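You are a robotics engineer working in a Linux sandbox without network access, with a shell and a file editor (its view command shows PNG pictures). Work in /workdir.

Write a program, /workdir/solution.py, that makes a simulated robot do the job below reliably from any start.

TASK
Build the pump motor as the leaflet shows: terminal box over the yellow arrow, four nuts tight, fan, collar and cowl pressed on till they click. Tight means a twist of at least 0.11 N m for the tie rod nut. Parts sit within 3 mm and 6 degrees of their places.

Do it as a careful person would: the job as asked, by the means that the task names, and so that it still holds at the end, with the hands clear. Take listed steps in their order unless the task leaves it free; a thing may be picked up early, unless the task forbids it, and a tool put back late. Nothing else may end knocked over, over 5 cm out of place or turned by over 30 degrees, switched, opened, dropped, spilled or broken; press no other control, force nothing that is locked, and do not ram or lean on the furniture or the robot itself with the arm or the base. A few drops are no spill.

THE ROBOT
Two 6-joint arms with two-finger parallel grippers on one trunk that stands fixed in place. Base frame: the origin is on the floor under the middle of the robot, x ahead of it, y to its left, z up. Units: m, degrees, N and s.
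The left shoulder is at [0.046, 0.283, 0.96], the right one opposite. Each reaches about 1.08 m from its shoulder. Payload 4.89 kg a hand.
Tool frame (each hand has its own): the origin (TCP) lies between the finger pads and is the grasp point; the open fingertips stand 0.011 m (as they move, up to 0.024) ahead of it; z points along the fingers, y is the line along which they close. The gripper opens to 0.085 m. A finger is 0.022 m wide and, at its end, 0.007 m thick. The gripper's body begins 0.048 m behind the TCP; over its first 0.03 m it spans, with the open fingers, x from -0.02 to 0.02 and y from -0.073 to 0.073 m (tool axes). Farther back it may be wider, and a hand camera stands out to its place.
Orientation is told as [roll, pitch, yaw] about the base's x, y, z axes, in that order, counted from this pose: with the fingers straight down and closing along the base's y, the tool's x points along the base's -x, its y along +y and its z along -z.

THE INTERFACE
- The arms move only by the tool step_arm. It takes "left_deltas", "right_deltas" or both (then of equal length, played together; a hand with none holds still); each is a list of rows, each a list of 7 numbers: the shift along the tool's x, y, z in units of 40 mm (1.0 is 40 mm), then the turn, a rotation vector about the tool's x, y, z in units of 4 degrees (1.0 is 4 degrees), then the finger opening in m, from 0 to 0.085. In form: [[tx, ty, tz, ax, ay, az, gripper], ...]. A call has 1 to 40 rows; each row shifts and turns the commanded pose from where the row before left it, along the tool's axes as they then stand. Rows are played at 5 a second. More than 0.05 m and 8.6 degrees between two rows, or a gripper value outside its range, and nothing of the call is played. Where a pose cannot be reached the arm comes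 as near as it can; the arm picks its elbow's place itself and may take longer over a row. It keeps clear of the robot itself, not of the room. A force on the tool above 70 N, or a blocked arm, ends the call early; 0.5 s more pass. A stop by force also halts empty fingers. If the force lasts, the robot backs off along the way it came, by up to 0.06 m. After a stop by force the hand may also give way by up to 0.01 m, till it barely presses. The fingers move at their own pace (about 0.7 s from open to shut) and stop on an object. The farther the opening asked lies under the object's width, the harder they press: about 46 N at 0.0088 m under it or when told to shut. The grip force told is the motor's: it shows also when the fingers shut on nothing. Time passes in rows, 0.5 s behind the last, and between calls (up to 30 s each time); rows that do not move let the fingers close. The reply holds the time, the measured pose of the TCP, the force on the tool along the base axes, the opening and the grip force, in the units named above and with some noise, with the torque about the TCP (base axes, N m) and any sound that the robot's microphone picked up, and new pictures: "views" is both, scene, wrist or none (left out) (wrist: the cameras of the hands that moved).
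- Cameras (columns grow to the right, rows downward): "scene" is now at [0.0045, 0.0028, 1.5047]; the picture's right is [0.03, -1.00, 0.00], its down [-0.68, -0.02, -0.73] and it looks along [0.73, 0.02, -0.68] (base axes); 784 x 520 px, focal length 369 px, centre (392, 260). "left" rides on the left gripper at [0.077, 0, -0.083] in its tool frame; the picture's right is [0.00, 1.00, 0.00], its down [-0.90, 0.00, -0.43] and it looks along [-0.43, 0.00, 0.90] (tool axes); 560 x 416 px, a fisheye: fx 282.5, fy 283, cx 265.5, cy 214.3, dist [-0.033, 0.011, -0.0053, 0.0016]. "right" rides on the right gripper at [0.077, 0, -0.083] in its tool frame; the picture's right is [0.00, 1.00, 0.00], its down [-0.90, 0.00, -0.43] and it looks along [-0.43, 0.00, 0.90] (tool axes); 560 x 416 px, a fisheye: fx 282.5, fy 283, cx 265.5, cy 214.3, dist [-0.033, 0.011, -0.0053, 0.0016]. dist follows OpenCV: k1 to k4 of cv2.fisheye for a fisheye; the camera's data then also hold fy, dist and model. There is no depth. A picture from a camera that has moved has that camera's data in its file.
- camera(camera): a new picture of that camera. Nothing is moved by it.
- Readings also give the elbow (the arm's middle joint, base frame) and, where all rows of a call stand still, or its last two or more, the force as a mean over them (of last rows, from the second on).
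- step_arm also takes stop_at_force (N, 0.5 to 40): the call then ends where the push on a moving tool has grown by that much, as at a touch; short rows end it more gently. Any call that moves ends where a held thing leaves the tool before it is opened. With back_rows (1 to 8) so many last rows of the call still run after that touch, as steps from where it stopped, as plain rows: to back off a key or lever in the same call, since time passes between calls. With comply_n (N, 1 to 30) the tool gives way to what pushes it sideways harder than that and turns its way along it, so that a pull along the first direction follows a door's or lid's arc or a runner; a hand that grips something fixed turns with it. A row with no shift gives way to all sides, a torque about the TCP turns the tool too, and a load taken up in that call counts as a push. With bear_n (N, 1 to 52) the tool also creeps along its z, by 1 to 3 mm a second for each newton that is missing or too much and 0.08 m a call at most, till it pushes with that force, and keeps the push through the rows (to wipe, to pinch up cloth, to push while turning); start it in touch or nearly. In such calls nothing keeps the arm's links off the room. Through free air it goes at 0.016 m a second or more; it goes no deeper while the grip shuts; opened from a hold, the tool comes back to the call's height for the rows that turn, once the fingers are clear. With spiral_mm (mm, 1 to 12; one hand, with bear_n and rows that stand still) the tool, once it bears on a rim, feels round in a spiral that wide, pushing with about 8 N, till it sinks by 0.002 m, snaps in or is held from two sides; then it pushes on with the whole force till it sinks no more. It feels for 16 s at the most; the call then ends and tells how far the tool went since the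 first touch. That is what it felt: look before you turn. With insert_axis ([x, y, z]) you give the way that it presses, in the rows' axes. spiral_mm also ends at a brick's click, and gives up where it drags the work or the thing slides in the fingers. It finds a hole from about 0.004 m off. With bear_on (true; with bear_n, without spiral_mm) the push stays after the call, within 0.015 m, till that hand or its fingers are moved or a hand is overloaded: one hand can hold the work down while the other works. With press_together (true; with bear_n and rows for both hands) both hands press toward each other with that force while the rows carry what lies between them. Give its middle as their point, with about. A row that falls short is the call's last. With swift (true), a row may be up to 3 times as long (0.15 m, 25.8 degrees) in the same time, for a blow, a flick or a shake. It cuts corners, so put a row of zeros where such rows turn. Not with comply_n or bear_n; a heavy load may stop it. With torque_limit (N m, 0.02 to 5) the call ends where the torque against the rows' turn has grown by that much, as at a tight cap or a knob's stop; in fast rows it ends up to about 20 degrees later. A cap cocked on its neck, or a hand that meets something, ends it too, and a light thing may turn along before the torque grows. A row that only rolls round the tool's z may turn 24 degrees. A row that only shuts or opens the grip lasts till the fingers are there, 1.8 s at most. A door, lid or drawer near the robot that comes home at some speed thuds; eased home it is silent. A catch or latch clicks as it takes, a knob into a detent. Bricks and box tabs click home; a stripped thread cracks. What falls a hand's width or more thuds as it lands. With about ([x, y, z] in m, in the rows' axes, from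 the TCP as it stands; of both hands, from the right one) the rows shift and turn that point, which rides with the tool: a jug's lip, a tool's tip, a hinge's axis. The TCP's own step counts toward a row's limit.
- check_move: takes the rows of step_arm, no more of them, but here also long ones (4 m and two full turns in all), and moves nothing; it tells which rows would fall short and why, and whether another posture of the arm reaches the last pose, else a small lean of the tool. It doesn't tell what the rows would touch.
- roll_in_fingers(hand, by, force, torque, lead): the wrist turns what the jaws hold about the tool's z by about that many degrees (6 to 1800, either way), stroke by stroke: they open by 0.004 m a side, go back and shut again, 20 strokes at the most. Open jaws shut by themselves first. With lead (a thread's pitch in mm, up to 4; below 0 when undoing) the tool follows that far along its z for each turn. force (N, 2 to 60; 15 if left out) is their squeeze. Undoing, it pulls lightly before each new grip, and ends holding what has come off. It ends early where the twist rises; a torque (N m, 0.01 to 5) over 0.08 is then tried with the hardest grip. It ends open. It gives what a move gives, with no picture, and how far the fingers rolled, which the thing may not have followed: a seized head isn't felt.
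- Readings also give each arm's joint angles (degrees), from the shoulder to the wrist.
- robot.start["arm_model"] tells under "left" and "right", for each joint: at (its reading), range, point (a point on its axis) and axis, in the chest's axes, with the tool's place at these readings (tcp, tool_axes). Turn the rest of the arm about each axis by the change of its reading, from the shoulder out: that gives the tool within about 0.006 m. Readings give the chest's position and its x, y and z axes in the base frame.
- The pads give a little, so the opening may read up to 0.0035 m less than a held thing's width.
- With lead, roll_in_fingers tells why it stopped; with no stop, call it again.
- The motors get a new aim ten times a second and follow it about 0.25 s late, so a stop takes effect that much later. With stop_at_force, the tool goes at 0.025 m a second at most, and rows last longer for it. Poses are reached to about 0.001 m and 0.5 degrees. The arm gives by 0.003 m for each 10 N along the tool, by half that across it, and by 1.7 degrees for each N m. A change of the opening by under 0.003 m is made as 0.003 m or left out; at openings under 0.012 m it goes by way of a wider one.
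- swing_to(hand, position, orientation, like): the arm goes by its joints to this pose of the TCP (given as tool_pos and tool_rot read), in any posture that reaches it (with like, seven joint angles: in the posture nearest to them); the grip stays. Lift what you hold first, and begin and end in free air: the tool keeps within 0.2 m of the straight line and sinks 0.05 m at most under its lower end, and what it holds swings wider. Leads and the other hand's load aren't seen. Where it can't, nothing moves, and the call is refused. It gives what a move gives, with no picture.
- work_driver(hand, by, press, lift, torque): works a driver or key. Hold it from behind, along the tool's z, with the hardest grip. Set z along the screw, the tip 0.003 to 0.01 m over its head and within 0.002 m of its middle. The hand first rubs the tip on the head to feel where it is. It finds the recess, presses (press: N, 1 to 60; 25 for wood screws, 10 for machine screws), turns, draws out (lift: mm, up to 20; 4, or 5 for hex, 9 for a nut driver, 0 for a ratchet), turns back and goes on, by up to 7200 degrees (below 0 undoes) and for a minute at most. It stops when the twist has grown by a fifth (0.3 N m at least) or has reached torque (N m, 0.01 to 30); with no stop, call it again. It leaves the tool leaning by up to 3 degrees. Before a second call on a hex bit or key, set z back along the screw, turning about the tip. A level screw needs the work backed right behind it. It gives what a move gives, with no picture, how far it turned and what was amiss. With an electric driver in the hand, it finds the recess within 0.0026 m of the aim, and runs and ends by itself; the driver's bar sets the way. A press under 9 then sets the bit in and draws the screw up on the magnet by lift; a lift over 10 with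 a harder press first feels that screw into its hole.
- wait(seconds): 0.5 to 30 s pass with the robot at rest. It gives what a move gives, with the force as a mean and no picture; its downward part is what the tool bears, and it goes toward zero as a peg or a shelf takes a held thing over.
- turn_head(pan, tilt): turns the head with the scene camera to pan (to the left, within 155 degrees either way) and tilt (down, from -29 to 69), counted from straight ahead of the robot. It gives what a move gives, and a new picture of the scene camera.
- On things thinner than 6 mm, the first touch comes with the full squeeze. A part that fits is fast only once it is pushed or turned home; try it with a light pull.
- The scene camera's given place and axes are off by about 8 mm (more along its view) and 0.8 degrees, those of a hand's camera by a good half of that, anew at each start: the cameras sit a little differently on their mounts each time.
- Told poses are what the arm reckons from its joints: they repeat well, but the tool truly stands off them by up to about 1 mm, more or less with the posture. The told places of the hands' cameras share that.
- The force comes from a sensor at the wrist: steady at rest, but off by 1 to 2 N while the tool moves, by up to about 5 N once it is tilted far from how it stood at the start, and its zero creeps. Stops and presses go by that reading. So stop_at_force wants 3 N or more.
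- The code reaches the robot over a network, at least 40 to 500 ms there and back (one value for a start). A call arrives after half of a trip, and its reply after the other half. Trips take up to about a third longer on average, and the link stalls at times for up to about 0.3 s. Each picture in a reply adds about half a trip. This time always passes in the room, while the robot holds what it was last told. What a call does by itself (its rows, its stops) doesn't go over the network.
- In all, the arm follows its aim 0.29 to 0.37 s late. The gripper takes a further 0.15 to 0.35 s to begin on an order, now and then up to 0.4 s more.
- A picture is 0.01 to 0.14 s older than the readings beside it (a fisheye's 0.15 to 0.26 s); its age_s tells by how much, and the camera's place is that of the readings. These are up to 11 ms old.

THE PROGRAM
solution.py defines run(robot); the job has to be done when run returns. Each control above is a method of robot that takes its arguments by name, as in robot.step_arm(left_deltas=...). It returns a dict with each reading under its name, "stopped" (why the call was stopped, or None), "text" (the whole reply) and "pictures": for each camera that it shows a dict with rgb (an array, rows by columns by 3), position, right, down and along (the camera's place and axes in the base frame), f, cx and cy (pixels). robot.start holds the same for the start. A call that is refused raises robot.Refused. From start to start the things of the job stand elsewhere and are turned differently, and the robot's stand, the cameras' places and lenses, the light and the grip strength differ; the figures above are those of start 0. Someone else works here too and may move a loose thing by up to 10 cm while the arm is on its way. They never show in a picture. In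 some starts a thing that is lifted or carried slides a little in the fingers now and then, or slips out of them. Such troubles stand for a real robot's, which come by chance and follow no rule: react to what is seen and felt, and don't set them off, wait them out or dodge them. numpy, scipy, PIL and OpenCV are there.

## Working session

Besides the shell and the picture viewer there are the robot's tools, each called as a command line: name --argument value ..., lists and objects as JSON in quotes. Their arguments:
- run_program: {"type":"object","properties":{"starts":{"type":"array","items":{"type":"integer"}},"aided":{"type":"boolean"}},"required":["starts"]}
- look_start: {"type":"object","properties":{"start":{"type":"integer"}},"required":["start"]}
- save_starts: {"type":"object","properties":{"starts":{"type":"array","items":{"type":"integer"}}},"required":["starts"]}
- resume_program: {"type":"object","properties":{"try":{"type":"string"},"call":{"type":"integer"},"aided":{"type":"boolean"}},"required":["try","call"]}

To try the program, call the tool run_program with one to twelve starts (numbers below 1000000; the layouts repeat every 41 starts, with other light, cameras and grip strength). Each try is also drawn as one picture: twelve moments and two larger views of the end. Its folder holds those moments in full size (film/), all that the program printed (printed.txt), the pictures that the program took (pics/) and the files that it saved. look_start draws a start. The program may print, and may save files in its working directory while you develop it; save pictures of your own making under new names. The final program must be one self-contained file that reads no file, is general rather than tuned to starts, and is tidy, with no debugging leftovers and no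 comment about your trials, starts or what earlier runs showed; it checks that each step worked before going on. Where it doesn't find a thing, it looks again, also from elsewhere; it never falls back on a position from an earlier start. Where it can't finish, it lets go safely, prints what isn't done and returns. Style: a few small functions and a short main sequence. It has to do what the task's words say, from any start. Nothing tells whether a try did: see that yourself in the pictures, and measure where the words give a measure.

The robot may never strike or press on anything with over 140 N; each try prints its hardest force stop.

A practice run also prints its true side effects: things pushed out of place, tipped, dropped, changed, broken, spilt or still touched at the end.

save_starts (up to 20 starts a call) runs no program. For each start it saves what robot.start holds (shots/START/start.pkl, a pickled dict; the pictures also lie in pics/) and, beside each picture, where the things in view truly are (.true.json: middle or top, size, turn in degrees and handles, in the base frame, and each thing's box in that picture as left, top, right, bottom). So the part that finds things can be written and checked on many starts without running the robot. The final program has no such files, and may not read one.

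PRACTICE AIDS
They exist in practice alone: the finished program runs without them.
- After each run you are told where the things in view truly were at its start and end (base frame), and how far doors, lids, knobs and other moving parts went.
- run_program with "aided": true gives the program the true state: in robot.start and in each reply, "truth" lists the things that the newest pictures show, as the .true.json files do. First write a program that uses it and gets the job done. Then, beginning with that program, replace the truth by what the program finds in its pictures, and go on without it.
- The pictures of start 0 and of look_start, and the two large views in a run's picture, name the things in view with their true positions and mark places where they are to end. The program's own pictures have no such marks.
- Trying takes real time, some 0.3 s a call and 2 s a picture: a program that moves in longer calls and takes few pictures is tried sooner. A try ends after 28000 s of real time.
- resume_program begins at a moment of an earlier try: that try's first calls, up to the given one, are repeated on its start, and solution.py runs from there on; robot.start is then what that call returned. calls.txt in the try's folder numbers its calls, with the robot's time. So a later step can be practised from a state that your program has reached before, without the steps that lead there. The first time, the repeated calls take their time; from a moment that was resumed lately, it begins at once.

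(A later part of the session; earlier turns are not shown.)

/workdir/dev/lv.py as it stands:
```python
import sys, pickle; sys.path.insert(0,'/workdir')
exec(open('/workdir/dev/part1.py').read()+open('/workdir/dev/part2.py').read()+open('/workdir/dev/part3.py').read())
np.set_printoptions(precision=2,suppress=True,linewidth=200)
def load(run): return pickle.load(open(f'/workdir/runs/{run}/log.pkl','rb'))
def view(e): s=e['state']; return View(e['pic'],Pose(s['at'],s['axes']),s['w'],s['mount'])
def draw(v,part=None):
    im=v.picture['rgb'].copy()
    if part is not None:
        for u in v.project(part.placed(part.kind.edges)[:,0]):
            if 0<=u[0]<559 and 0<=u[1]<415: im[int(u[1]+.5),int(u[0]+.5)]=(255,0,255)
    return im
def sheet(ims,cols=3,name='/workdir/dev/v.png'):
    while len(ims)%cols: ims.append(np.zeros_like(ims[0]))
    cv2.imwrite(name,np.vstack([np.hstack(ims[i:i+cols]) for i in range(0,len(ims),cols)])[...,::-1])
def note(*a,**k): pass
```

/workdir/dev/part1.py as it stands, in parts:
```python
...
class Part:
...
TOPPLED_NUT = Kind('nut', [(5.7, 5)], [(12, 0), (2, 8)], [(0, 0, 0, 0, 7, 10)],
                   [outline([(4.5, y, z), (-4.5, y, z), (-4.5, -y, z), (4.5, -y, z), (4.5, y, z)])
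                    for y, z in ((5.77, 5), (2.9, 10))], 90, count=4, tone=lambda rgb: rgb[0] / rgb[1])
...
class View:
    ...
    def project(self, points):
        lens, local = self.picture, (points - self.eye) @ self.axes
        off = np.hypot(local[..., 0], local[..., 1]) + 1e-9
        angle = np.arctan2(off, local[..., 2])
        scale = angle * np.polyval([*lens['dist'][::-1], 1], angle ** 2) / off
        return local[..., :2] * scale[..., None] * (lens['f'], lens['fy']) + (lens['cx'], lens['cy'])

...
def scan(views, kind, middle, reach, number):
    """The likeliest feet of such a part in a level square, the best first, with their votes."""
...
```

```bash
cd /workdir; tail -32 runs/054_start29/notes.txt | cut -c1-170; for s in 46 47 48 49 50 51 52 53 54 55 56; do echo == $s; grep "MOVED\|SLIP\|miss\|seen\|touch\|fallen\|set down\|SHORT" runs/054_start$s/notes.txt | cut -c1-130; grep -o "twist [-0-9.]* True" runs/054_start$s/notes.txt | awk '{printf $2" "}'; grep -c twist runs/054_start$s/notes.txt; done
```

```text
131 252 lowered bearin true (850 40 790) d (-0.9 -0.3 -0.1) y-97 t180 togo (-0.0 -0.1 5.8) w34.8 F(-0 0 1)
134 256 pushed False bearin true (850 39 790) d (-0.8 -1.2 0.0) y-97 t180 togo (-0.1 -0.1 -0.1) w34.8 F(-2 2 16)
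152 288 pushed False bearin true (850 39 784) d (-1.6 -1.4 -9.8) y-97 t180 togo (0.5 0.5 -4.7) w14.4 F(-11 4 44)
153 290 pressed bearin true (850 39 784) d (-1.6 -1.7 -9.9) y-97 t180 togo (0.4 0.3 -0.0) w13.6 F(-0 0 1)
165 308 gripped tilt 0 rotor true (870 240 745) d (0.7 -0.5 -0.0) y-90 t0  w11.6 F(-1 0 0)
172 327 lowered rotor true (851 39 758) d (0.3 -0.9 -0.6) y-77 t1 togo (-0.1 -0.2 0.4) w11.6 F(-0 0 -6)
174 330 pushed False rotor true (851 39 758) d (-0.1 -0.8 -0.2) y-77 t0 togo (-0.2 -0.2 -0.2) w11.6 F(-2 0 8)
190 359 gripped tilt 18 stator true (853 -116 740) d (-0.5 -0.2 -0.7) y-107 t0  w41.2 F(0 1 3)
193 366   STOP stopped in row 6 (right hand): the held thing left the tool; the commanded pose is now the measured one
193 366   MOVED stator (4.1 40.1 60.1) t30 at (786 41 1015) ['insert', 'carry', 'cruise', 'move', 'glide']
193 366 SLIP stator true (828 41 827) d (-21.9 1.2 -105.8) y-52 t30  w20.0 F(-1 1 -1)
206 384 survey cow(1031 -187 739 0) fan(897 -265 739 0) col(807 -290 740 0) nut(664 -128 740 9) nut(717 -81 741 -17) nut(711 -236 740 24) nut(738 -114 741 -7)   w85.2 F(-
215 405 fallen [-3.6 -9.3 53.6] y27.6 lean [ -1.4 -14.5] like [0.13, 0.51, 0.39]    w85.2 F(1 2 -0)
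215 405 miss None   w85.2 F(1 2 -0)
228 423 survey cow(1032 -187 738 0) fan(897 -265 740 0) col(807 -290 739 0) nut(738 -115 740 -7) nut(717 -81 740 -13) nut(665 -128 740 10) nut(711 -236 739 25)   w85.2 F(
237 444 fallen [14.9 12.9 68.7] y84.3 lean [ 16.6 -29.6] like [0.18, 0.64, 0.48]    w85.2 F(-0 2 -1)
237 444 miss None   w85.2 F(-0 2 -1)
250 462 survey cow(1031 -187 740 0) fan(896 -265 740 0) col(807 -290 740 0) nut(711 -236 740 25) nut(738 -114 740 -2) nut(717 -81 740 -13) nut(664 -128 740 12) nut(776 11
259 483 fallen [-8.   2.  39.8] y-134.2 lean [-2.5 -5.8] like [-0.0, 0.35, 0.32]    w85.2 F(0 1 -0)
259 483 miss None   w85.2 F(0 1 -0)
272 501 survey cow(1032 -187 739 0) fan(897 -265 740 0) col(807 -290 739 0) nut(738 -115 741 -8) nut(711 -236 740 24) nut(664 -129 741 9) nut(717 -81 741 -25)   w85.2 F(-
281 522 fallen [-4.3 21.  44.4] y151.2 lean [10.9 -9.1] like [-0.05, 0.4, 0.44]    w85.2 F(0 1 -1)
281 522 miss None   w85.2 F(0 1 -1)
294 542 survey cow(1032 -187 738 0) fan(897 -265 740 0) col(807 -290 739 0) nut(665 -128 740 11) nut(738 -114 740 -2) nut(711 -236 740 24) nut(717 -81 740 -11)   w85.2 F(
303 563 fallen [15.5  3.5 72.1] y35.3 lean [ 11.8 -32.6] like [0.3, 0.61, 0.47]    w85.2 F(-0 1 -1)
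303 563 miss None   w85.2 F(-0 1 -1)
316 583 survey cow(1032 -187 739 0) fan(897 -265 740 0) col(807 -290 739 0) nut(739 -114 740 -5) nut(718 -81 740 -17) nut(711 -236 739 25) nut(665 -128 740 10)   w85.2 F(
325 605 fallen [21.6 30.9 61.5] y120.0 lean [ 22.2 -31. ] like [-0.02, 0.45, 0.56]    w85.2 F(1 1 -1)
325 605 miss None   w85.2 F(1 1 -1)
338 624 survey cow(1031 -187 739 0) fan(896 -265 741 0) col(807 -290 740 0) nut(738 -115 740 -4) nut(711 -236 740 24) nut(664 -128 741 13) nut(717 -82 741 -20)   w85.2 F(
347 647 fallen [ 8.  -0.9 67. ] y26.2 lean [  9.1 -25.8] like [0.36, 0.53, 0.48]    w85.2 F(0 2 -0)
347 647 miss None   w85.2 F(0 2 -0)
== 46
154 269 miss None   w85.3 F(0 0 -0)
476 1043   SHORT [('right hand out of reach, approached as far as the arm can', 'row 2 (row 2: joint 3 at its end (1 is at the sho
0.17 0.19 0.18 0.16 0.25 0.23 0.20 0.14 12
== 47
100 171   MOVED bearin (0.3 1.2 91.6) t0 at (666 180 855) ['carry', 'cruise', 'rise', 'move', 'glide']
100 171 SLIP bearin true (666 182 740) d (-0.4 1.5 -89.6) y-61 t0  w0.0 F(0 0 -0)
128 221   MOVED bearin (53.8 20.2 194.8) t0 at (785 89 960) ['insert', 'carry', 'cruise', 'move', 'glide']
128 221 SLIP bearin true (740 126 740) d (-45.0 36.6 -193.9) y-37 t0  w0.0 F(-0 1 0)
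221 386 SLIP stator true (945 -201 727) d (93.9 -237.9 -205.7) y29 t32  w20.5 F(2 -0 0)
235 401 miss None   w84.8 F(2 -0 -0)
412 787 seen [ 678.2 -265.6  739.6] lean [0 0] 0.08 0.21   w22.0 F(2 0 -0)
412 787 miss (array([ 685., -270.,  739.]), 9, 33)   w22.0 F(2 0 -0)
882 1614   MOVED fan (2.6 0.1 3.5) t1 at (848 38 972) ['insert', 'carry', 'cruise', 'move', 'glide']
887 1621   MOVED fan (0.3 -0.2 -0.8) t4 at (849 40 957) ['mount', 'bring', 'insert', 'feel', 'glide']
890 1625   MOVED fan (-1.4 -0.3 0.6) t1 at (847 38 958) ['mount', 'bring', 'insert', 'feel', 'glide']
0.27 0.21 0.21 0.24 0.26 0.22 0.25 0.14 12
== 48
258 460   MOVED nut (0.2 0.0 -1.4) t4 at (885 76 960) ['mount', 'bring', 'insert', 'move', 'glide']
293 576 seen [ 772.3 -106.6  739.2] lean [0 0] 0.69 0.83   w22.0 F(-3 0 1)
299 588   MOVED nut (180.7 20.1 111.9) t90 at (800 -17 960) ['insert', 'carry', 'cruise', 'move', 'glide']
299 588 SLIP nut true (717 -37 738) d (-88.2 -22.6 -194.6) y-61 t90  w0.0 F(-2 -0 1)
326 636   MOVED nut (0.5 1.0 -0.2) t4 at (806 -2 961) ['insert', 'carry', 'cruise', 'move', 'glide']
398 859 miss None   w18.0 F(-3 0 -1)
407 873 seen [716.2 -27.7 732.7] lean [0 0] 0.66 0.71   w22.7 F(-1 -1 1)
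409 877 touch 15.9   w22.7 F(-2 -1 1)
418 893 seen [717.3 -38.  741.4] lean [0 0] 0.63 0.81   w22.7 F(-2 -0 1)
437 920 miss None   w85.3 F(-2 -1 -0)
445 940 seen [715.4 -28.4 735.3] lean [0 0] 0.58 0.70   w23.0 F(-2 -1 1)
447 944 touch 17.2   w23.0 F(-1 -1 0)
456 959 seen [717.6 -38.2 742.2] lean [0 0] 0.62 0.81   w23.0 F(-1 -1 1)
483 1007 seen [690.1 107.6 734.9] lean [0 0] 0.19 0.20   w22.3 F(-2 -0 1)
483 1007 miss (array([681., 112., 732.]), 41, 33)   w22.3 F(-2 -0 1)
492 1022 seen [712.9 -29.3 742. ] lean [0 0] 0.57 0.72   w22.3 F(-2 -1 1)
494 1026 touch 6.6   w22.3 F(-1 -1 0)
503 1041 seen [716.9 -37.6 740.8] lean [0 0] 0.61 0.83   w22.3 F(-2 -1 1)
526 1069 miss None   w85.3 F(-2 -1 1)
534 1090 seen [713.1 -28.7 740.1] lean [0 0] 0.64 0.69   w23.0 F(-2 -1 1)
541 1107   MOVED nut (-0.4 0.4 -0.9) t156 at (714 -49 960) ['set_down', 'carry', 'cruise', 'move', 'glide']
543 1122 set down nut true (714 -34 739) d (0.7 -5.2 -4.9) y129 t155 togo (0.2 0.4 1.6) w11.2 F(-2 -1 8)
567 1167 seen [712.8 -36.2 740.1] lean [0 0] 0.69 0.77   w22.3 F(-3 0 0)
908 1667 seen [ 876.2 -327.   742.5] lean [0. 0.] -0.01 0.86   w36.4 F(-3 -0 0)
908 1667 miss (array([ 878., -326.,  739.]), 7, 25)   w36.4 F(-3 -0 0)
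0.16 0.18 0.18 0.21 0.21 0.14 0.23 0.20 12
== 49
0.19 0.24 0.21 0.29 0.26 0.23 0.24 0.20 12
== 50
396 825   MOVED nut (102.9 -77.2 161.0) t0 at (790 -108 959) ['insert', 'carry', 'cruise', 'move', 'glide']
396 825 SLIP nut true (806 -184 740) d (10.7 -76.1 -191.7) y19 t0  w0.0 F(-1 0 0)
763 1366   MOVED fan (1.6 0.5 2.8) t0 at (848 39 970) ['insert', 'carry', 'cruise', 'move', 'glide']
0.14 0.19 0.21 0.22 0.29 0.20 0.23 0.20 12
== 51
339 709   MOVED nut (128.1 17.9 139.6) t0 at (768 -76 956) ['carry', 'cruise', 'rise', 'move', 'glide']
339 709 SLIP nut true (757 -47 740) d (-15.8 32.1 -189.0) y-121 t0  w0.0 F(1 0 -0)
0.26 0.20 0.16 0.25 0.29 0.18 0.17 0.21 12
== 52
0.10 0.12 0.17 0.17 0.15 0.18 0.21 0.11 0.17 0.11 0.16 0.17 16
== 53
0.19 0.20 0.21 0.21 0.20 0.15 0.16 0.17 12
== 54
0.14 0.17 0.23 0.16 0.17 0.20 0.16 0.26 12
== 55
0.22 0.25 0.20 0.25 0.22 0.18 0.18 0.22 12
== 56
153 272 miss None   w85.2 F(0 1 -0)
340 662 seen [ 783.9 -171.9  740. ] lean [0 0] 0.57 0.77   w21.9 F(-0 -1 0)
388 794 seen [ 756.4 -108.   740.2] lean [0 0] 0.68 0.81   w21.9 F(-1 -0 0)
430 920 seen [836.4 -81.6 740.2] lean [0 0] 0.68 0.68   w21.9 F(-0 -0 1)
782 1457 miss (array([ 900., -376.,  739.]), 3, 25)   w32.0 F(0 -0 -0)
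815 1514   MOVED fan (-0.4 0.4 -0.5) t3 at (848 39 955) ['mount', 'bring', 'insert', 'feel', 'glide']
0.20 0.21 0.24 0.24 0.20 0.20 0.20 0.28 12
```

```bash
cd /workdir; for d in runs/03[0-9]* runs/051* runs/054*; do grep -q INJECT $d/notes.txt 2>/dev/null && continue; grep -H "MOVED\|SLIP" $d/notes.txt 2>/dev/null | grep -v "'feel'\|'push'" | sed 's/runs.//; s/.notes.txt//; s/ *MOVED/ M/; s/ w[0-9.]* F.*//' | sed "s/\['.*'\(rise\|cruise\|carry\|insert\)', '\(move\|feel\)'.*/\1/" | cut -c1-110; done | tail -70; sed -n '/^21[0-9] /,/^29[0-9] /p' runs/054_start47/notes.txt | cut -c1-200
```

```text
032_start2:174 278 SLIP stator true (960 -155 740) d (-16.0 -10.4 -119.3) y-62 t0 
032_start2:257 426 SLIP rear e true (864 25 855) d (15.0 -14.5 -77.9) y-178 t65 
032_start3:297 476 SLIP rear e true (850 39 863) d (0.0 -1.3 -11.5) y-90 t2 
037_start2:179 303 M stator (4.0 43.7 134.0) t0 at (786 41 1016) cruise
037_start2:179 303 SLIP stator true (849 40 792) d (-0.8 -1.3 -141.6) y-81 t0 
037_start3:235 374 M rear e (-0.3 2.1 102.6) t0 at (912 416 872) rise
037_start3:235 374 SLIP rear e true (913 418 740) d (1.0 1.8 -101.4) y-54 t0 
038_start2:191 330 SLIP stator true (973 -146 740) d (-2.9 -2.2 -18.9) y-65 t0 
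038_start5:170 344 M stator (1.6 1.5 0.4) t7 at (785 37 1016) cruise
038_start5:173 352 M stator (1.8 -0.6 -1.3) t8 at (786 37 976) insert
038_start5:208 407 SLIP stator true (849 35 847) d (0.9 -6.9 -54.3) y-86 t31 
038_start7:101 163 M bearin (0.4 -0.1 143.2) t0 at (739 277 906) rise
038_start7:101 163 SLIP bearin true (740 278 740) d (0.7 0.6 -140.2) y-53 t0 
038_start7:197 317 M stator (43.8 37.9 184.7) t6 at (821 -11 1016) cruise
038_start7:197 317 SLIP stator true (888 -78 738) d (6.6 -47.2 -194.4) y-107 t6 
039_start21:761 1491 M cowl (0.9 0.1 3.2) t0 at (846 38 991) cruise
039_start7:340 529 M bearin (0.0 0.6 3.1) t0 at (749 149 960) rise
039_start7:494 762 M nut (73.8 5.3 85.5) t90 at (766 -108 881) rise
039_start7:494 762 SLIP nut true (756 -105 738) d (-15.6 2.1 -115.4) y-110 t90 
039_start7:562 865 M nut (86.5 3.5 69.7) t90 at (787 -146 875) rise
039_start7:562 865 SLIP nut true (760 -138 740) d (-33.0 9.3 -106.9) y-129 t90 
051_start19:99 191 SLIP bearin true (683 260 740) d (0.1 0.1 -19.8) y-111 t0 
051_start19:242 476 M rear e (1.1 0.7 159.2) t0 at (881 356 929) rise
051_start19:242 476 SLIP rear e true (880 357 740) d (-0.9 1.3 -158.5) y-56 t0 
051_start19:850 1681 SLIP cowl true (1007 -299 740) d (3.1 -1.5 -18.2) y-97 t0 
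054_start29:100 186 M bearin (29.3 -11.3 169.3) t180 at (700 234 934) rise
054_start29:100 186 SLIP bearin true (669 230 740) d (-31.5 -3.5 -168.7) y-115 t180 
054_start29:193 366 M stator (4.1 40.1 60.1) t30 at (786 41 1015) cruise
054_start29:193 366 SLIP stator true (828 41 827) d (-21.9 1.2 -105.8) y-52 t30 
054_start47:100 171 M bearin (0.3 1.2 91.6) t0 at (666 180 855) rise
054_start47:100 171 SLIP bearin true (666 182 740) d (-0.4 1.5 -89.6) y-61 t0 
054_start47:128 221 M bearin (53.8 20.2 194.8) t0 at (785 89 960) cruise
054_start47:128 221 SLIP bearin true (740 126 740) d (-45.0 36.6 -193.9) y-37 t0 
054_start47:221 386 SLIP stator true (945 -201 727) d (93.9 -237.9 -205.7) y29 t32 
054_start47:882 1614 M fan (2.6 0.1 3.5) t1 at (848 38 972) cruise
054_start48:258 460 M nut (0.2 0.0 -1.4) t4 at (885 76 960) insert
054_start48:299 588 M nut (180.7 20.1 111.9) t90 at (800 -17 960) cruise
054_start48:299 588 SLIP nut true (717 -37 738) d (-88.2 -22.6 -194.6) y-61 t90 
054_start48:326 636 M nut (0.5 1.0 -0.2) t4 at (806 -2 961) cruise
054_start48:541 1107 M nut (-0.4 0.4 -0.9) t156 at (714 -49 960) cruise
054_start50:396 825 M nut (102.9 -77.2 161.0) t0 at (790 -108 959) cruise
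054_start50:396 825 SLIP nut true (806 -184 740) d (10.7 -76.1 -191.7) y19 t0 
054_start50:763 1366 M fan (1.6 0.5 2.8) t0 at (848 39 970) cruise
054_start51:339 709 M nut (128.1 17.9 139.6) t0 at (768 -76 956) rise
054_start51:339 709 SLIP nut true (757 -47 740) d (-15.8 32.1 -189.0) y-121 t0 
218 378 gripped tilt 18 stator true (922 -160 740) d (-1.7 0.3 -0.3) y-103 t0  w40.8 F(3 -1 4)
221 386   STOP stopped in row 8 (right hand): the held thing left the tool; the commanded pose is now the measured one
221 386 SLIP stator true (945 -201 727) d (93.9 -237.9 -205.7) y29 t32  w20.5 F(2 -0 0)
234 401 survey sta(941 -170 740 107) cow(997 -349 741 0) fan(839 -335 740 0) col(793 -241 740 0) nut(685 -270 740 9) nut(637 -106 741 22) nut(744 -8 742 -29) nut(730 -61 741 12)   w84.8 F(2 -0 -0)
235 401 miss None   w84.8 F(2 -0 -0)
246 428 gripped tilt 33 stator true (941 -171 740) d (1.2 0.4 -0.9) y16 t0  w4.7 F(-1 0 4)
265 453 survey sta(942 -173 740 17) cow(997 -349 740 0) fan(839 -335 740 0) col(792 -241 740 0) nut(744 -8 740 -25) nut(730 -60 740 16) nut(637 -106 740 -29) nut(685 -270 739 8)   w85.3 F(2 0 -0)
276 481 gripped tilt 18 stator true (941 -175 740) d (-1.2 -1.3 -0.7) y-74 t0  w40.8 F(2 0 4)
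282 501 lowered stator true (850 40 792) d (-1.0 -0.2 -1.3) y-90 t1 togo (-0.0 -0.0 -0.2) w40.5 F(1 -1 -12)
284 503 pushed False stator true (850 40 791) d (-1.2 -0.2 -2.5) y-90 t1 togo (-0.4 -0.1 -0.4) w40.5 F(1 -0 2)
300 533 gripped tilt 0 bearin true (796 332 740) d (0.6 0.4 0.3) y-118 t0  w34.8 F(-0 0 -0)
306 549 lowered bearin true (851 39 866) d (0.4 -0.1 -1.0) y-143 t0 togo (-0.1 0.1 0.9) w34.8 F(-0 1 2)
309 553 pushed False bearin true (851 39 866) d (0.2 -0.1 -0.8) y-143 t1 togo (0.1 0.1 0.3) w34.8 F(-2 2 16)
324 579 gripped tilt 0 rear e true (838 425 740) d (0.1 0.2 0.2) y-85 t0  w45.5 F(-0 1 2)
330 595 lowered rear e true (850 39 870) d (-0.7 0.2 0.1) y-90 t0 togo (0.1 -0.3 5.8) w45.5 F(-0 1 -0)
335 601 pushed False rear e true (851 39 865) d (-0.4 -0.0 0.2) y-90 t0 togo (0.4 0.4 -5.1) w45.5 F(-4 2 16)
352 627 pushed False rear e true (851 40 864) d (-0.1 0.8 -11.5) y-90 t0 togo (0.1 0.1 -1.5) w23.2 F(-6 2 44)
353 628   STOP stopped in row 5 (left hand): the held thing left the tool; the commanded pose is now the measured one
354 630 pressed rear e true (851 40 864) d (-0.1 0.9 -12.1) y-90 t0 togo (0.3 -0.0 0.2) w24.8 F(-0 0 -0)
367 653 gripped tilt 33 nut true (636 -107 740) d (0.6 -0.8 -0.8) y-99 t0  w10.0 F(1 0 1)
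373 668 lowered nut true (890 79 885) d (0.7 0.1 -0.8) y-88 t0 togo (-0.3 -0.1 2.3) w10.0 F(0 -0 3)
376 672 lowered nut true (891 79 886) d (0.2 -0.4 -1.2) y-88 t0 togo (1.2 0.4 3.7) w10.0 F(2 0 2)
379 677 lowered nut true (889 79 882) d (0.9 -0.2 -0.7) y-89 t0 togo (-1.2 0.0 -0.7) w10.0 F(2 0 0)
401 769 stroke [889.2  79.3 877.3] true (889 79 876) d (-0.2 -0.3 -1.3) y32 t0   w10.0 F(1 1 1)
412 787 seen [ 678.2 -265.6  739.6] lean [0 0] 0.08 0.21   w22.0 F(2 0 -0)
412 787 miss (array([ 685., -270.,  739.]), 9, 33)   w22.0 F(2 0 -0)
426 804 survey cow(998 -349 739 0) fan(839 -335 740 0) col(793 -241 740 0) nut(654 -335 739 -13) nut(744 -8 741 -28) nut(729 -61 742 8)   w85.3 F(1 0 -0)
437 830 gripped tilt 33 nut true (729 -61 740) d (0.6 -0.2 -0.7) y-109 t1  w10.0 F(1 0 1)
443 842 lowered nut true (812 1 885) d (0.9 0.1 -0.3) y-91 t1 togo (-0.4 -0.6 1.8) w10.0 F(0 0 4)
446 847 lowered nut true (814 2 886) d (1.2 -0.3 -1.2) y-91 t1 togo (1.3 0.8 3.7) w10.0 F(2 0 1)
449 851 lowered nut true (811 1 882) d (0.7 -0.2 -0.5) y-91 t0 togo (-1.2 -0.1 -1.0) w10.0 F(1 1 0)
471 939 stroke [811.7   1.4 877.3] true (811 1 876) d (-0.7 -0.4 -1.3) y29 t0   w10.0 F(1 1 -0)
485 962 gripped tilt 33 nut true (653 -335 740) d (0.5 -0.2 -0.7) y-70 t0  w10.0 F(2 -0 0)
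491 978 lowered nut true (890 0 885) d (0.6 -1.0 -1.2) y-33 t0 togo (-0.0 -0.3 2.7) w10.0 F(-0 -0 4)
494 982 lowered nut true (890 2 885) d (0.5 0.3 -1.4) y-33 t0 togo (0.2 0.7 2.9) w10.0 F(-1 0 1)
497 986 lowered nut true (889 1 883) d (0.4 -0.1 -0.7) y-33 t0 togo (-0.8 -0.2 0.2) w10.0 F(1 -0 0)
519 1074 stroke [889.4   1.3 877.3] true (889 1 876) d (-0.4 -0.3 -1.3) y87 t0   w10.0 F(-2 -0 -0)
533 1098 gripped tilt 33 nut true (743 -8 740) d (0.3 -0.4 -0.8) y-85 t0  w10.0 F(0 0 1)
539 1111 lowered nut true (812 78 885) d (0.7 -0.4 -0.9) y-86 t0 togo (-0.4 -0.7 2.4) w10.0 F(-0 0 5)
542 1115 lowered nut true (813 80 886) d (1.1 -0.1 -0.3) y-86 t0 togo (0.1 0.7 2.8) w10.0 F(-0 0 5)
545 1118 lowered nut true (812 79 883) d (1.0 0.3 -0.9) y-86 t0 togo (-0.7 -0.4 0.4) w10.0 F(0 0 -0)
567 1203 stroke [811.5  79.5 877.3] true (811 79 876) d (-0.5 -0.5 -1.3) y33 t0   w10.0 F(-0 0 -1)
604 1250 twist 0.01 False yaw -28 true (811 79 876) d (-78.2 -0.3 -1.0) y33 t0 10.0 0 0 0 0 0 0 0 0 0 0 0 0 0 0 0 0 0 0 0 0  w18.0 F(1 0 -0)
626 1281 twist 0.27 True yaw 64 true (811 79 876) d (-78.2 -0.3 -0.9) y33 t0 10.0 0 0 0 5 5 7  w18.5 F(-1 1 0)
653 1313 twist 0.00 False yaw -36 true (811 79 876) d (-0.7 77.6 -1.1) y33 t0 10.0 0 0 0 0 0 0 0 0 0 0 0  w18.0 F(1 -1 -1)
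682 1349 twist 0.21 True yaw 14 true (811 79 876) d (-0.7 77.6 -0.9) y33 t0 10.0 0 0 0 0 0 0 0 0 0 5 5 5 7  w18.5 F(1 0 -0)
718 1392 twist 0.10 False yaw -33 true (811 79 876) d (-78.4 77.7 -1.0) y33 t0 10.0 0 0 0 0 0 0 0 0 0 0 0 0 0 0 0 0 0 0 0 0  w18.0 F(0 -0 -1)
738 1421 twist 0.21 True yaw 71 true (811 79 876) d (-78.4 77.7 -0.9) y33 t0 10.0 0 5 5 7  w18.5 F(0 1 1)
774 1462 twist 0.07 False yaw -26 true (811 79 876) d (-0.5 -0.5 -1.0) y-85 t0 10.0 0 0 0 0 0 0 0 0 0 0 0 0 0 0 0 0 0 0 0 0  w18.0 F(1 -1 -1)
794 1490 twist 0.24 True yaw 78 true (811 79 876) d (-0.5 -0.5 -0.9) y-101 t0 10.0 0 5 5 7  w18.5 F(-1 1 0)
812 1513 twist 0.26 True yaw 61 true (811 79 876) d (-78.2 -0.3 -0.9) y-101 t0 10.0 5 7  w18.5 F(-0 1 0)
830 1537 twist 0.22 True yaw 71 true (811 79 876) d (-0.7 77.6 -0.9) y-101 t0 10.0 5 7  w18.5 F(0 1 1)
848 1561 twist 0.25 True yaw 68 true (811 79 876) d (-78.4 77.7 -0.9) y-101 t0 10.0 5 7  w18.5 F(0 2 0)
866 1584 twist 0.14 True yaw 75 true (811 79 876) d (-0.5 -0.5 -0.9) y-102 t0 10.0 5 7  w18.5 F(0 1 0)
879 1605 gripped tilt 25 fan true (837 -336 740) d (-0.7 -0.3 -0.8) y-61 t0  w24.0 F(1 0 -1)
882 1614   MOVED fan (2.6 0.1 3.5) t1 at (848 38 972) ['insert', 'carry', 'cruise', 'move', 'glide']
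884 1617 lowered fan true (851 40 914) d (0.3 -0.4 -5.9) y-33 t1 togo (0.3 -0.0 32.4) w24.0 F(0 1 -0)
887 1621   MOVED fan (0.3 -0.2 -0.8) t4 at (849 40 957) ['mount', 'bring', 'insert', 'feel', 'glide']
887 1621 lowered fan true (851 40 911) d (-0.6 -1.3 -7.9) y-33 t4 togo (0.9 1.2 31.4) w24.0 F(1 1 -1)
890 1625   MOVED fan (-1.4 -0.3 0.6) t1 at (847 38 958) ['mount', 'bring', 'insert', 'feel', 'glide']
890 1625 lowered fan true (851 39 915) d (0.9 -0.8 -4.8) y-33 t1 togo (-0.7 -0.5 32.3) w24.0 F(1 1 0)
894 1632 lowered fan true (851 40 887) d (0.7 -0.9 -4.6) y-33 t1 togo (-0.2 0.7 4.1) w24.0 F(1 -0 1)
900 1639   HEARD snap
900 1639 pushed True fan true (851 40 886) d (0.4 -0.9 -3.9) y-33 t0 togo (-0.3 -0.2 -1.8) w24.0 F(-2 -1 25)
915 1663 gripped tilt 25 collar true (791 -242 740) d (-0.5 -0.6 -0.8) y-83 t0  w22.0 F(1 0 -0)
921 1676 lowered collar true (851 40 916) d (0.4 -0.5 -0.7) y-66 t0 togo (0.1 0.1 6.7) w22.0 F(0 1 0)
924 1681 lowered collar true (852 40 916) d (0.9 -0.5 -0.9) y-66 t0 togo (0.7 0.4 6.9) w22.0 F(-0 1 -0)
927 1685 lowered collar true (850 39 910) d (0.2 -1.0 -0.7) y-66 t0 togo (-0.8 -0.2 0.7) w22.0 F(1 2 1)
930 1689   HEARD snap
930 1689 pushed True collar true (850 40 908) d (-0.1 -0.3 -0.9) y-66 t0 togo (0.3 0.4 -1.4) w22.0 F(-0 2 12)
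945 1714 gripped tilt 30 cowl true (997 -349 740) d (1.2 -0.8 -0.6) y-83 t0  w52.0 F(1 1 1)
951 1730 lowered cowl true (851 40 873) d (0.9 -0.4 -3.3) y-57 t2 togo (-0.3 -0.3 1.8) w52.0 F(-0 3 1)
957 1737   HEARD snap
957 1737 pushed True cowl true (850 41 873) d (0.6 0.2 -0.7) y-57 t0 togo (-1.8 0.1 -1.5) w52.0 F(-8 1 26)
```

```bash
cd /workdir/dev; cat > t9.py <<'E'
from lv import *
L=load('054_start29')
es=[e for e in L if 'find_fallen' in e['where']][:3]
ims=[e['pic']['rgb'] for e in es]
L=load('054_start48')
es=[e for e in L if 'inspect' in e['where'] and 400<e['n']<420]
for e in es[1:4]:
    v=view(e); u=v.project(np.array([[717,-37,745.]]))[0].astype(int)
    im=cv2.copyMakeBorder(v.picture['rgb'],80,80,80,80,0)[u[1]+80-52:u[1]+80+52,u[0]+80-70:u[0]+80+70]
    ims.append(cv2.resize(im,None,fx=4,fy=4,interpolation=cv2.INTER_CUBIC))
sheet(ims)
E
python t9.py
```

```text
(no output)
```

View /workdir/dev/v.png

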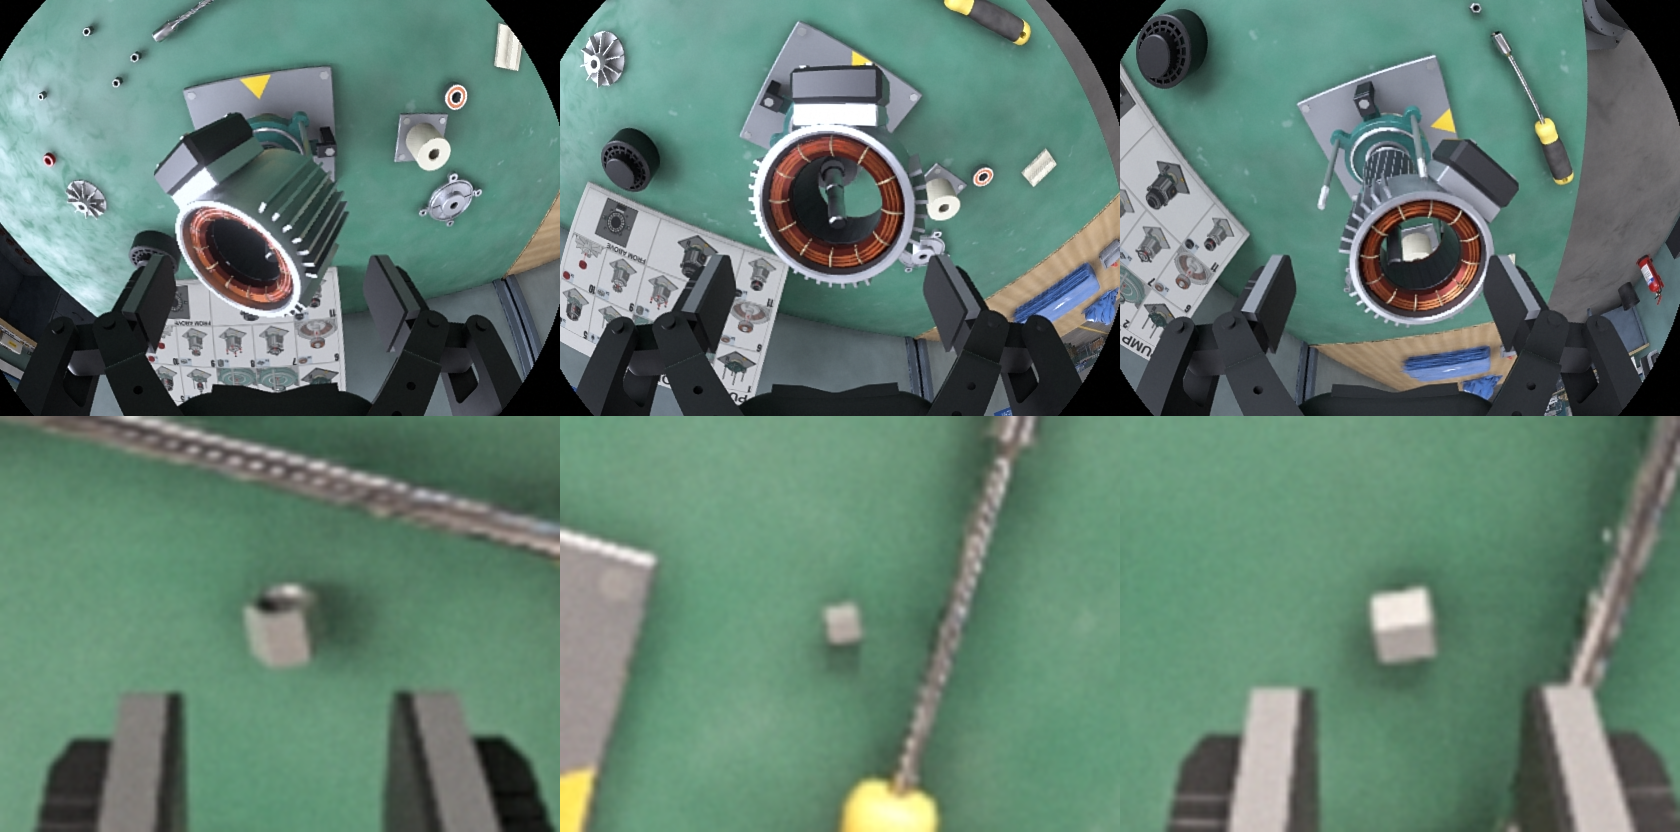

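```bash
cd /workdir/dev; cat > t9.py <<'E'
from lv import *
L=load('054_start48')
es=[e for e in L if 'inspect' in e['where'] and 400<e['n']<540]
ims=[]
for e in es:
    s=e['state']; v=view(e)
    t=[o for o in e['truth'] if o['name']=='tie rod nut' and o['centre'][2]<0.76]
    yaw=np.degrees(np.arctan2(-s['axes'][1,0],-s['axes'][0,0]))
    hit=scan([v],TOPPLED_NUT,np.array([717,-37,740.]),12,2)
    print(e['n'],s['at'].round(),round(yaw),[(o['centre'],o['yaw']) for o in t],[(h[0].round().tolist(),round(h[1],2)) for h in hit])
    u=v.project(np.array([[717,-37,745.]]))[0].astype(int)
    im=cv2.copyMakeBorder(draw(v,Part(TOPPLED_NUT,np.array([717,-37,740.]),29)),80,80,80,80,0)[u[1]+80-35:u[1]+80+35,u[0]+80-35:u[0]+80+35]
    if im.shape[:2]==(70,70): ims.append(cv2.resize(im,None,fx=4,fy=4,interpolation=cv2.INTER_CUBIC))
sheet(ims[:8],4)
E
python t9.py
```

```text
404 [710. -40. 960.] 18 [([0.717, -0.037, 0.745], -61.0)] [([714.0, -29.0, 740.0], np.float64(0.69)), ([718.0, -39.0, 740.0], np.float64(0.65))]
407 [710. -41. 814.] 18 [([0.717, -0.037, 0.745], -61.0)] [([713.0, -29.0, 740.0], np.float64(0.7)), ([720.0, -37.0, 740.0], np.float64(0.58))]
415 [719. -47. 960.] 108 [([0.717, -0.037, 0.745], -61.0)] [([717.0, -38.0, 740.0], np.float64(0.83)), ([714.0, -28.0, 740.0], np.float64(0.49))]
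418 [719. -46. 814.] 108 [([0.717, -0.037, 0.745], -61.0)] [([717.0, -37.0, 740.0], np.float64(0.74)), ([705.0, -39.0, 740.0], np.float64(0.14))]
442 [710. -41. 960.] 19 [([0.717, -0.037, 0.745], -62.0)] [([715.0, -28.0, 740.0], np.float64(0.68)), ([718.0, -38.0, 740.0], np.float64(0.6))]
445 [711. -41. 813.] 19 [([0.717, -0.037, 0.745], -62.0)] [([713.0, -30.0, 740.0], np.float64(0.69)), ([720.0, -37.0, 740.0], np.float64(0.6))]
453 [720. -46. 960.] 109 [([0.717, -0.037, 0.745], -62.0)] [([718.0, -38.0, 740.0], np.float64(0.82)), ([715.0, -27.0, 740.0], np.float64(0.44))]
456 [720. -45. 813.] 109 [([0.717, -0.037, 0.745], -62.0)] [([717.0, -37.0, 740.0], np.float64(0.74)), ([705.0, -38.0, 740.0], np.float64(0.1))]
480 [658.  93. 959.] 41 [([0.717, -0.037, 0.745], -63.0)] [([713.0, -29.0, 740.0], np.float64(0.77)), ([720.0, -39.0, 740.0], np.float64(0.42))]
483 [659.  93. 798.] 41 [([0.717, -0.037, 0.745], -63.0)] [([708.0, -28.0, 740.0], np.float64(0.7)), ([724.0, -27.0, 740.0], np.float64(0.19))]
489 [710. -42. 959.] 20 [([0.717, -0.037, 0.745], -63.0)] [([714.0, -29.0, 740.0], np.float64(0.69)), ([718.0, -38.0, 740.0], np.float64(0.63))]
492 [710. -41. 813.] 20 [([0.717, -0.037, 0.745], -63.0)] [([714.0, -29.0, 740.0], np.float64(0.69)), ([720.0, -37.0, 740.0], np.float64(0.63))]
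500 [720. -47. 961.] 110 [([0.717, -0.037, 0.745], -63.0)] [([717.0, -38.0, 740.0], np.float64(0.85)), ([715.0, -27.0, 740.0], np.float64(0.46))]
503 [720. -45. 813.] 110 [([0.717, -0.037, 0.745], -63.0)] [([717.0, -38.0, 740.0], np.float64(0.75)), ([705.0, -39.0, 740.0], np.float64(0.12))]
531 [710. -42. 960.] 27 [([0.717, -0.037, 0.745], -63.0)] [([714.0, -29.0, 740.0], np.float64(0.7)), ([718.0, -38.0, 740.0], np.float64(0.66))]
534 [710. -42. 814.] 27 [([0.717, -0.037, 0.745], -63.0)] [([713.0, -29.0, 740.0], np.float64(0.72)), ([720.0, -37.0, 740.0], np.float64(0.63))]
```

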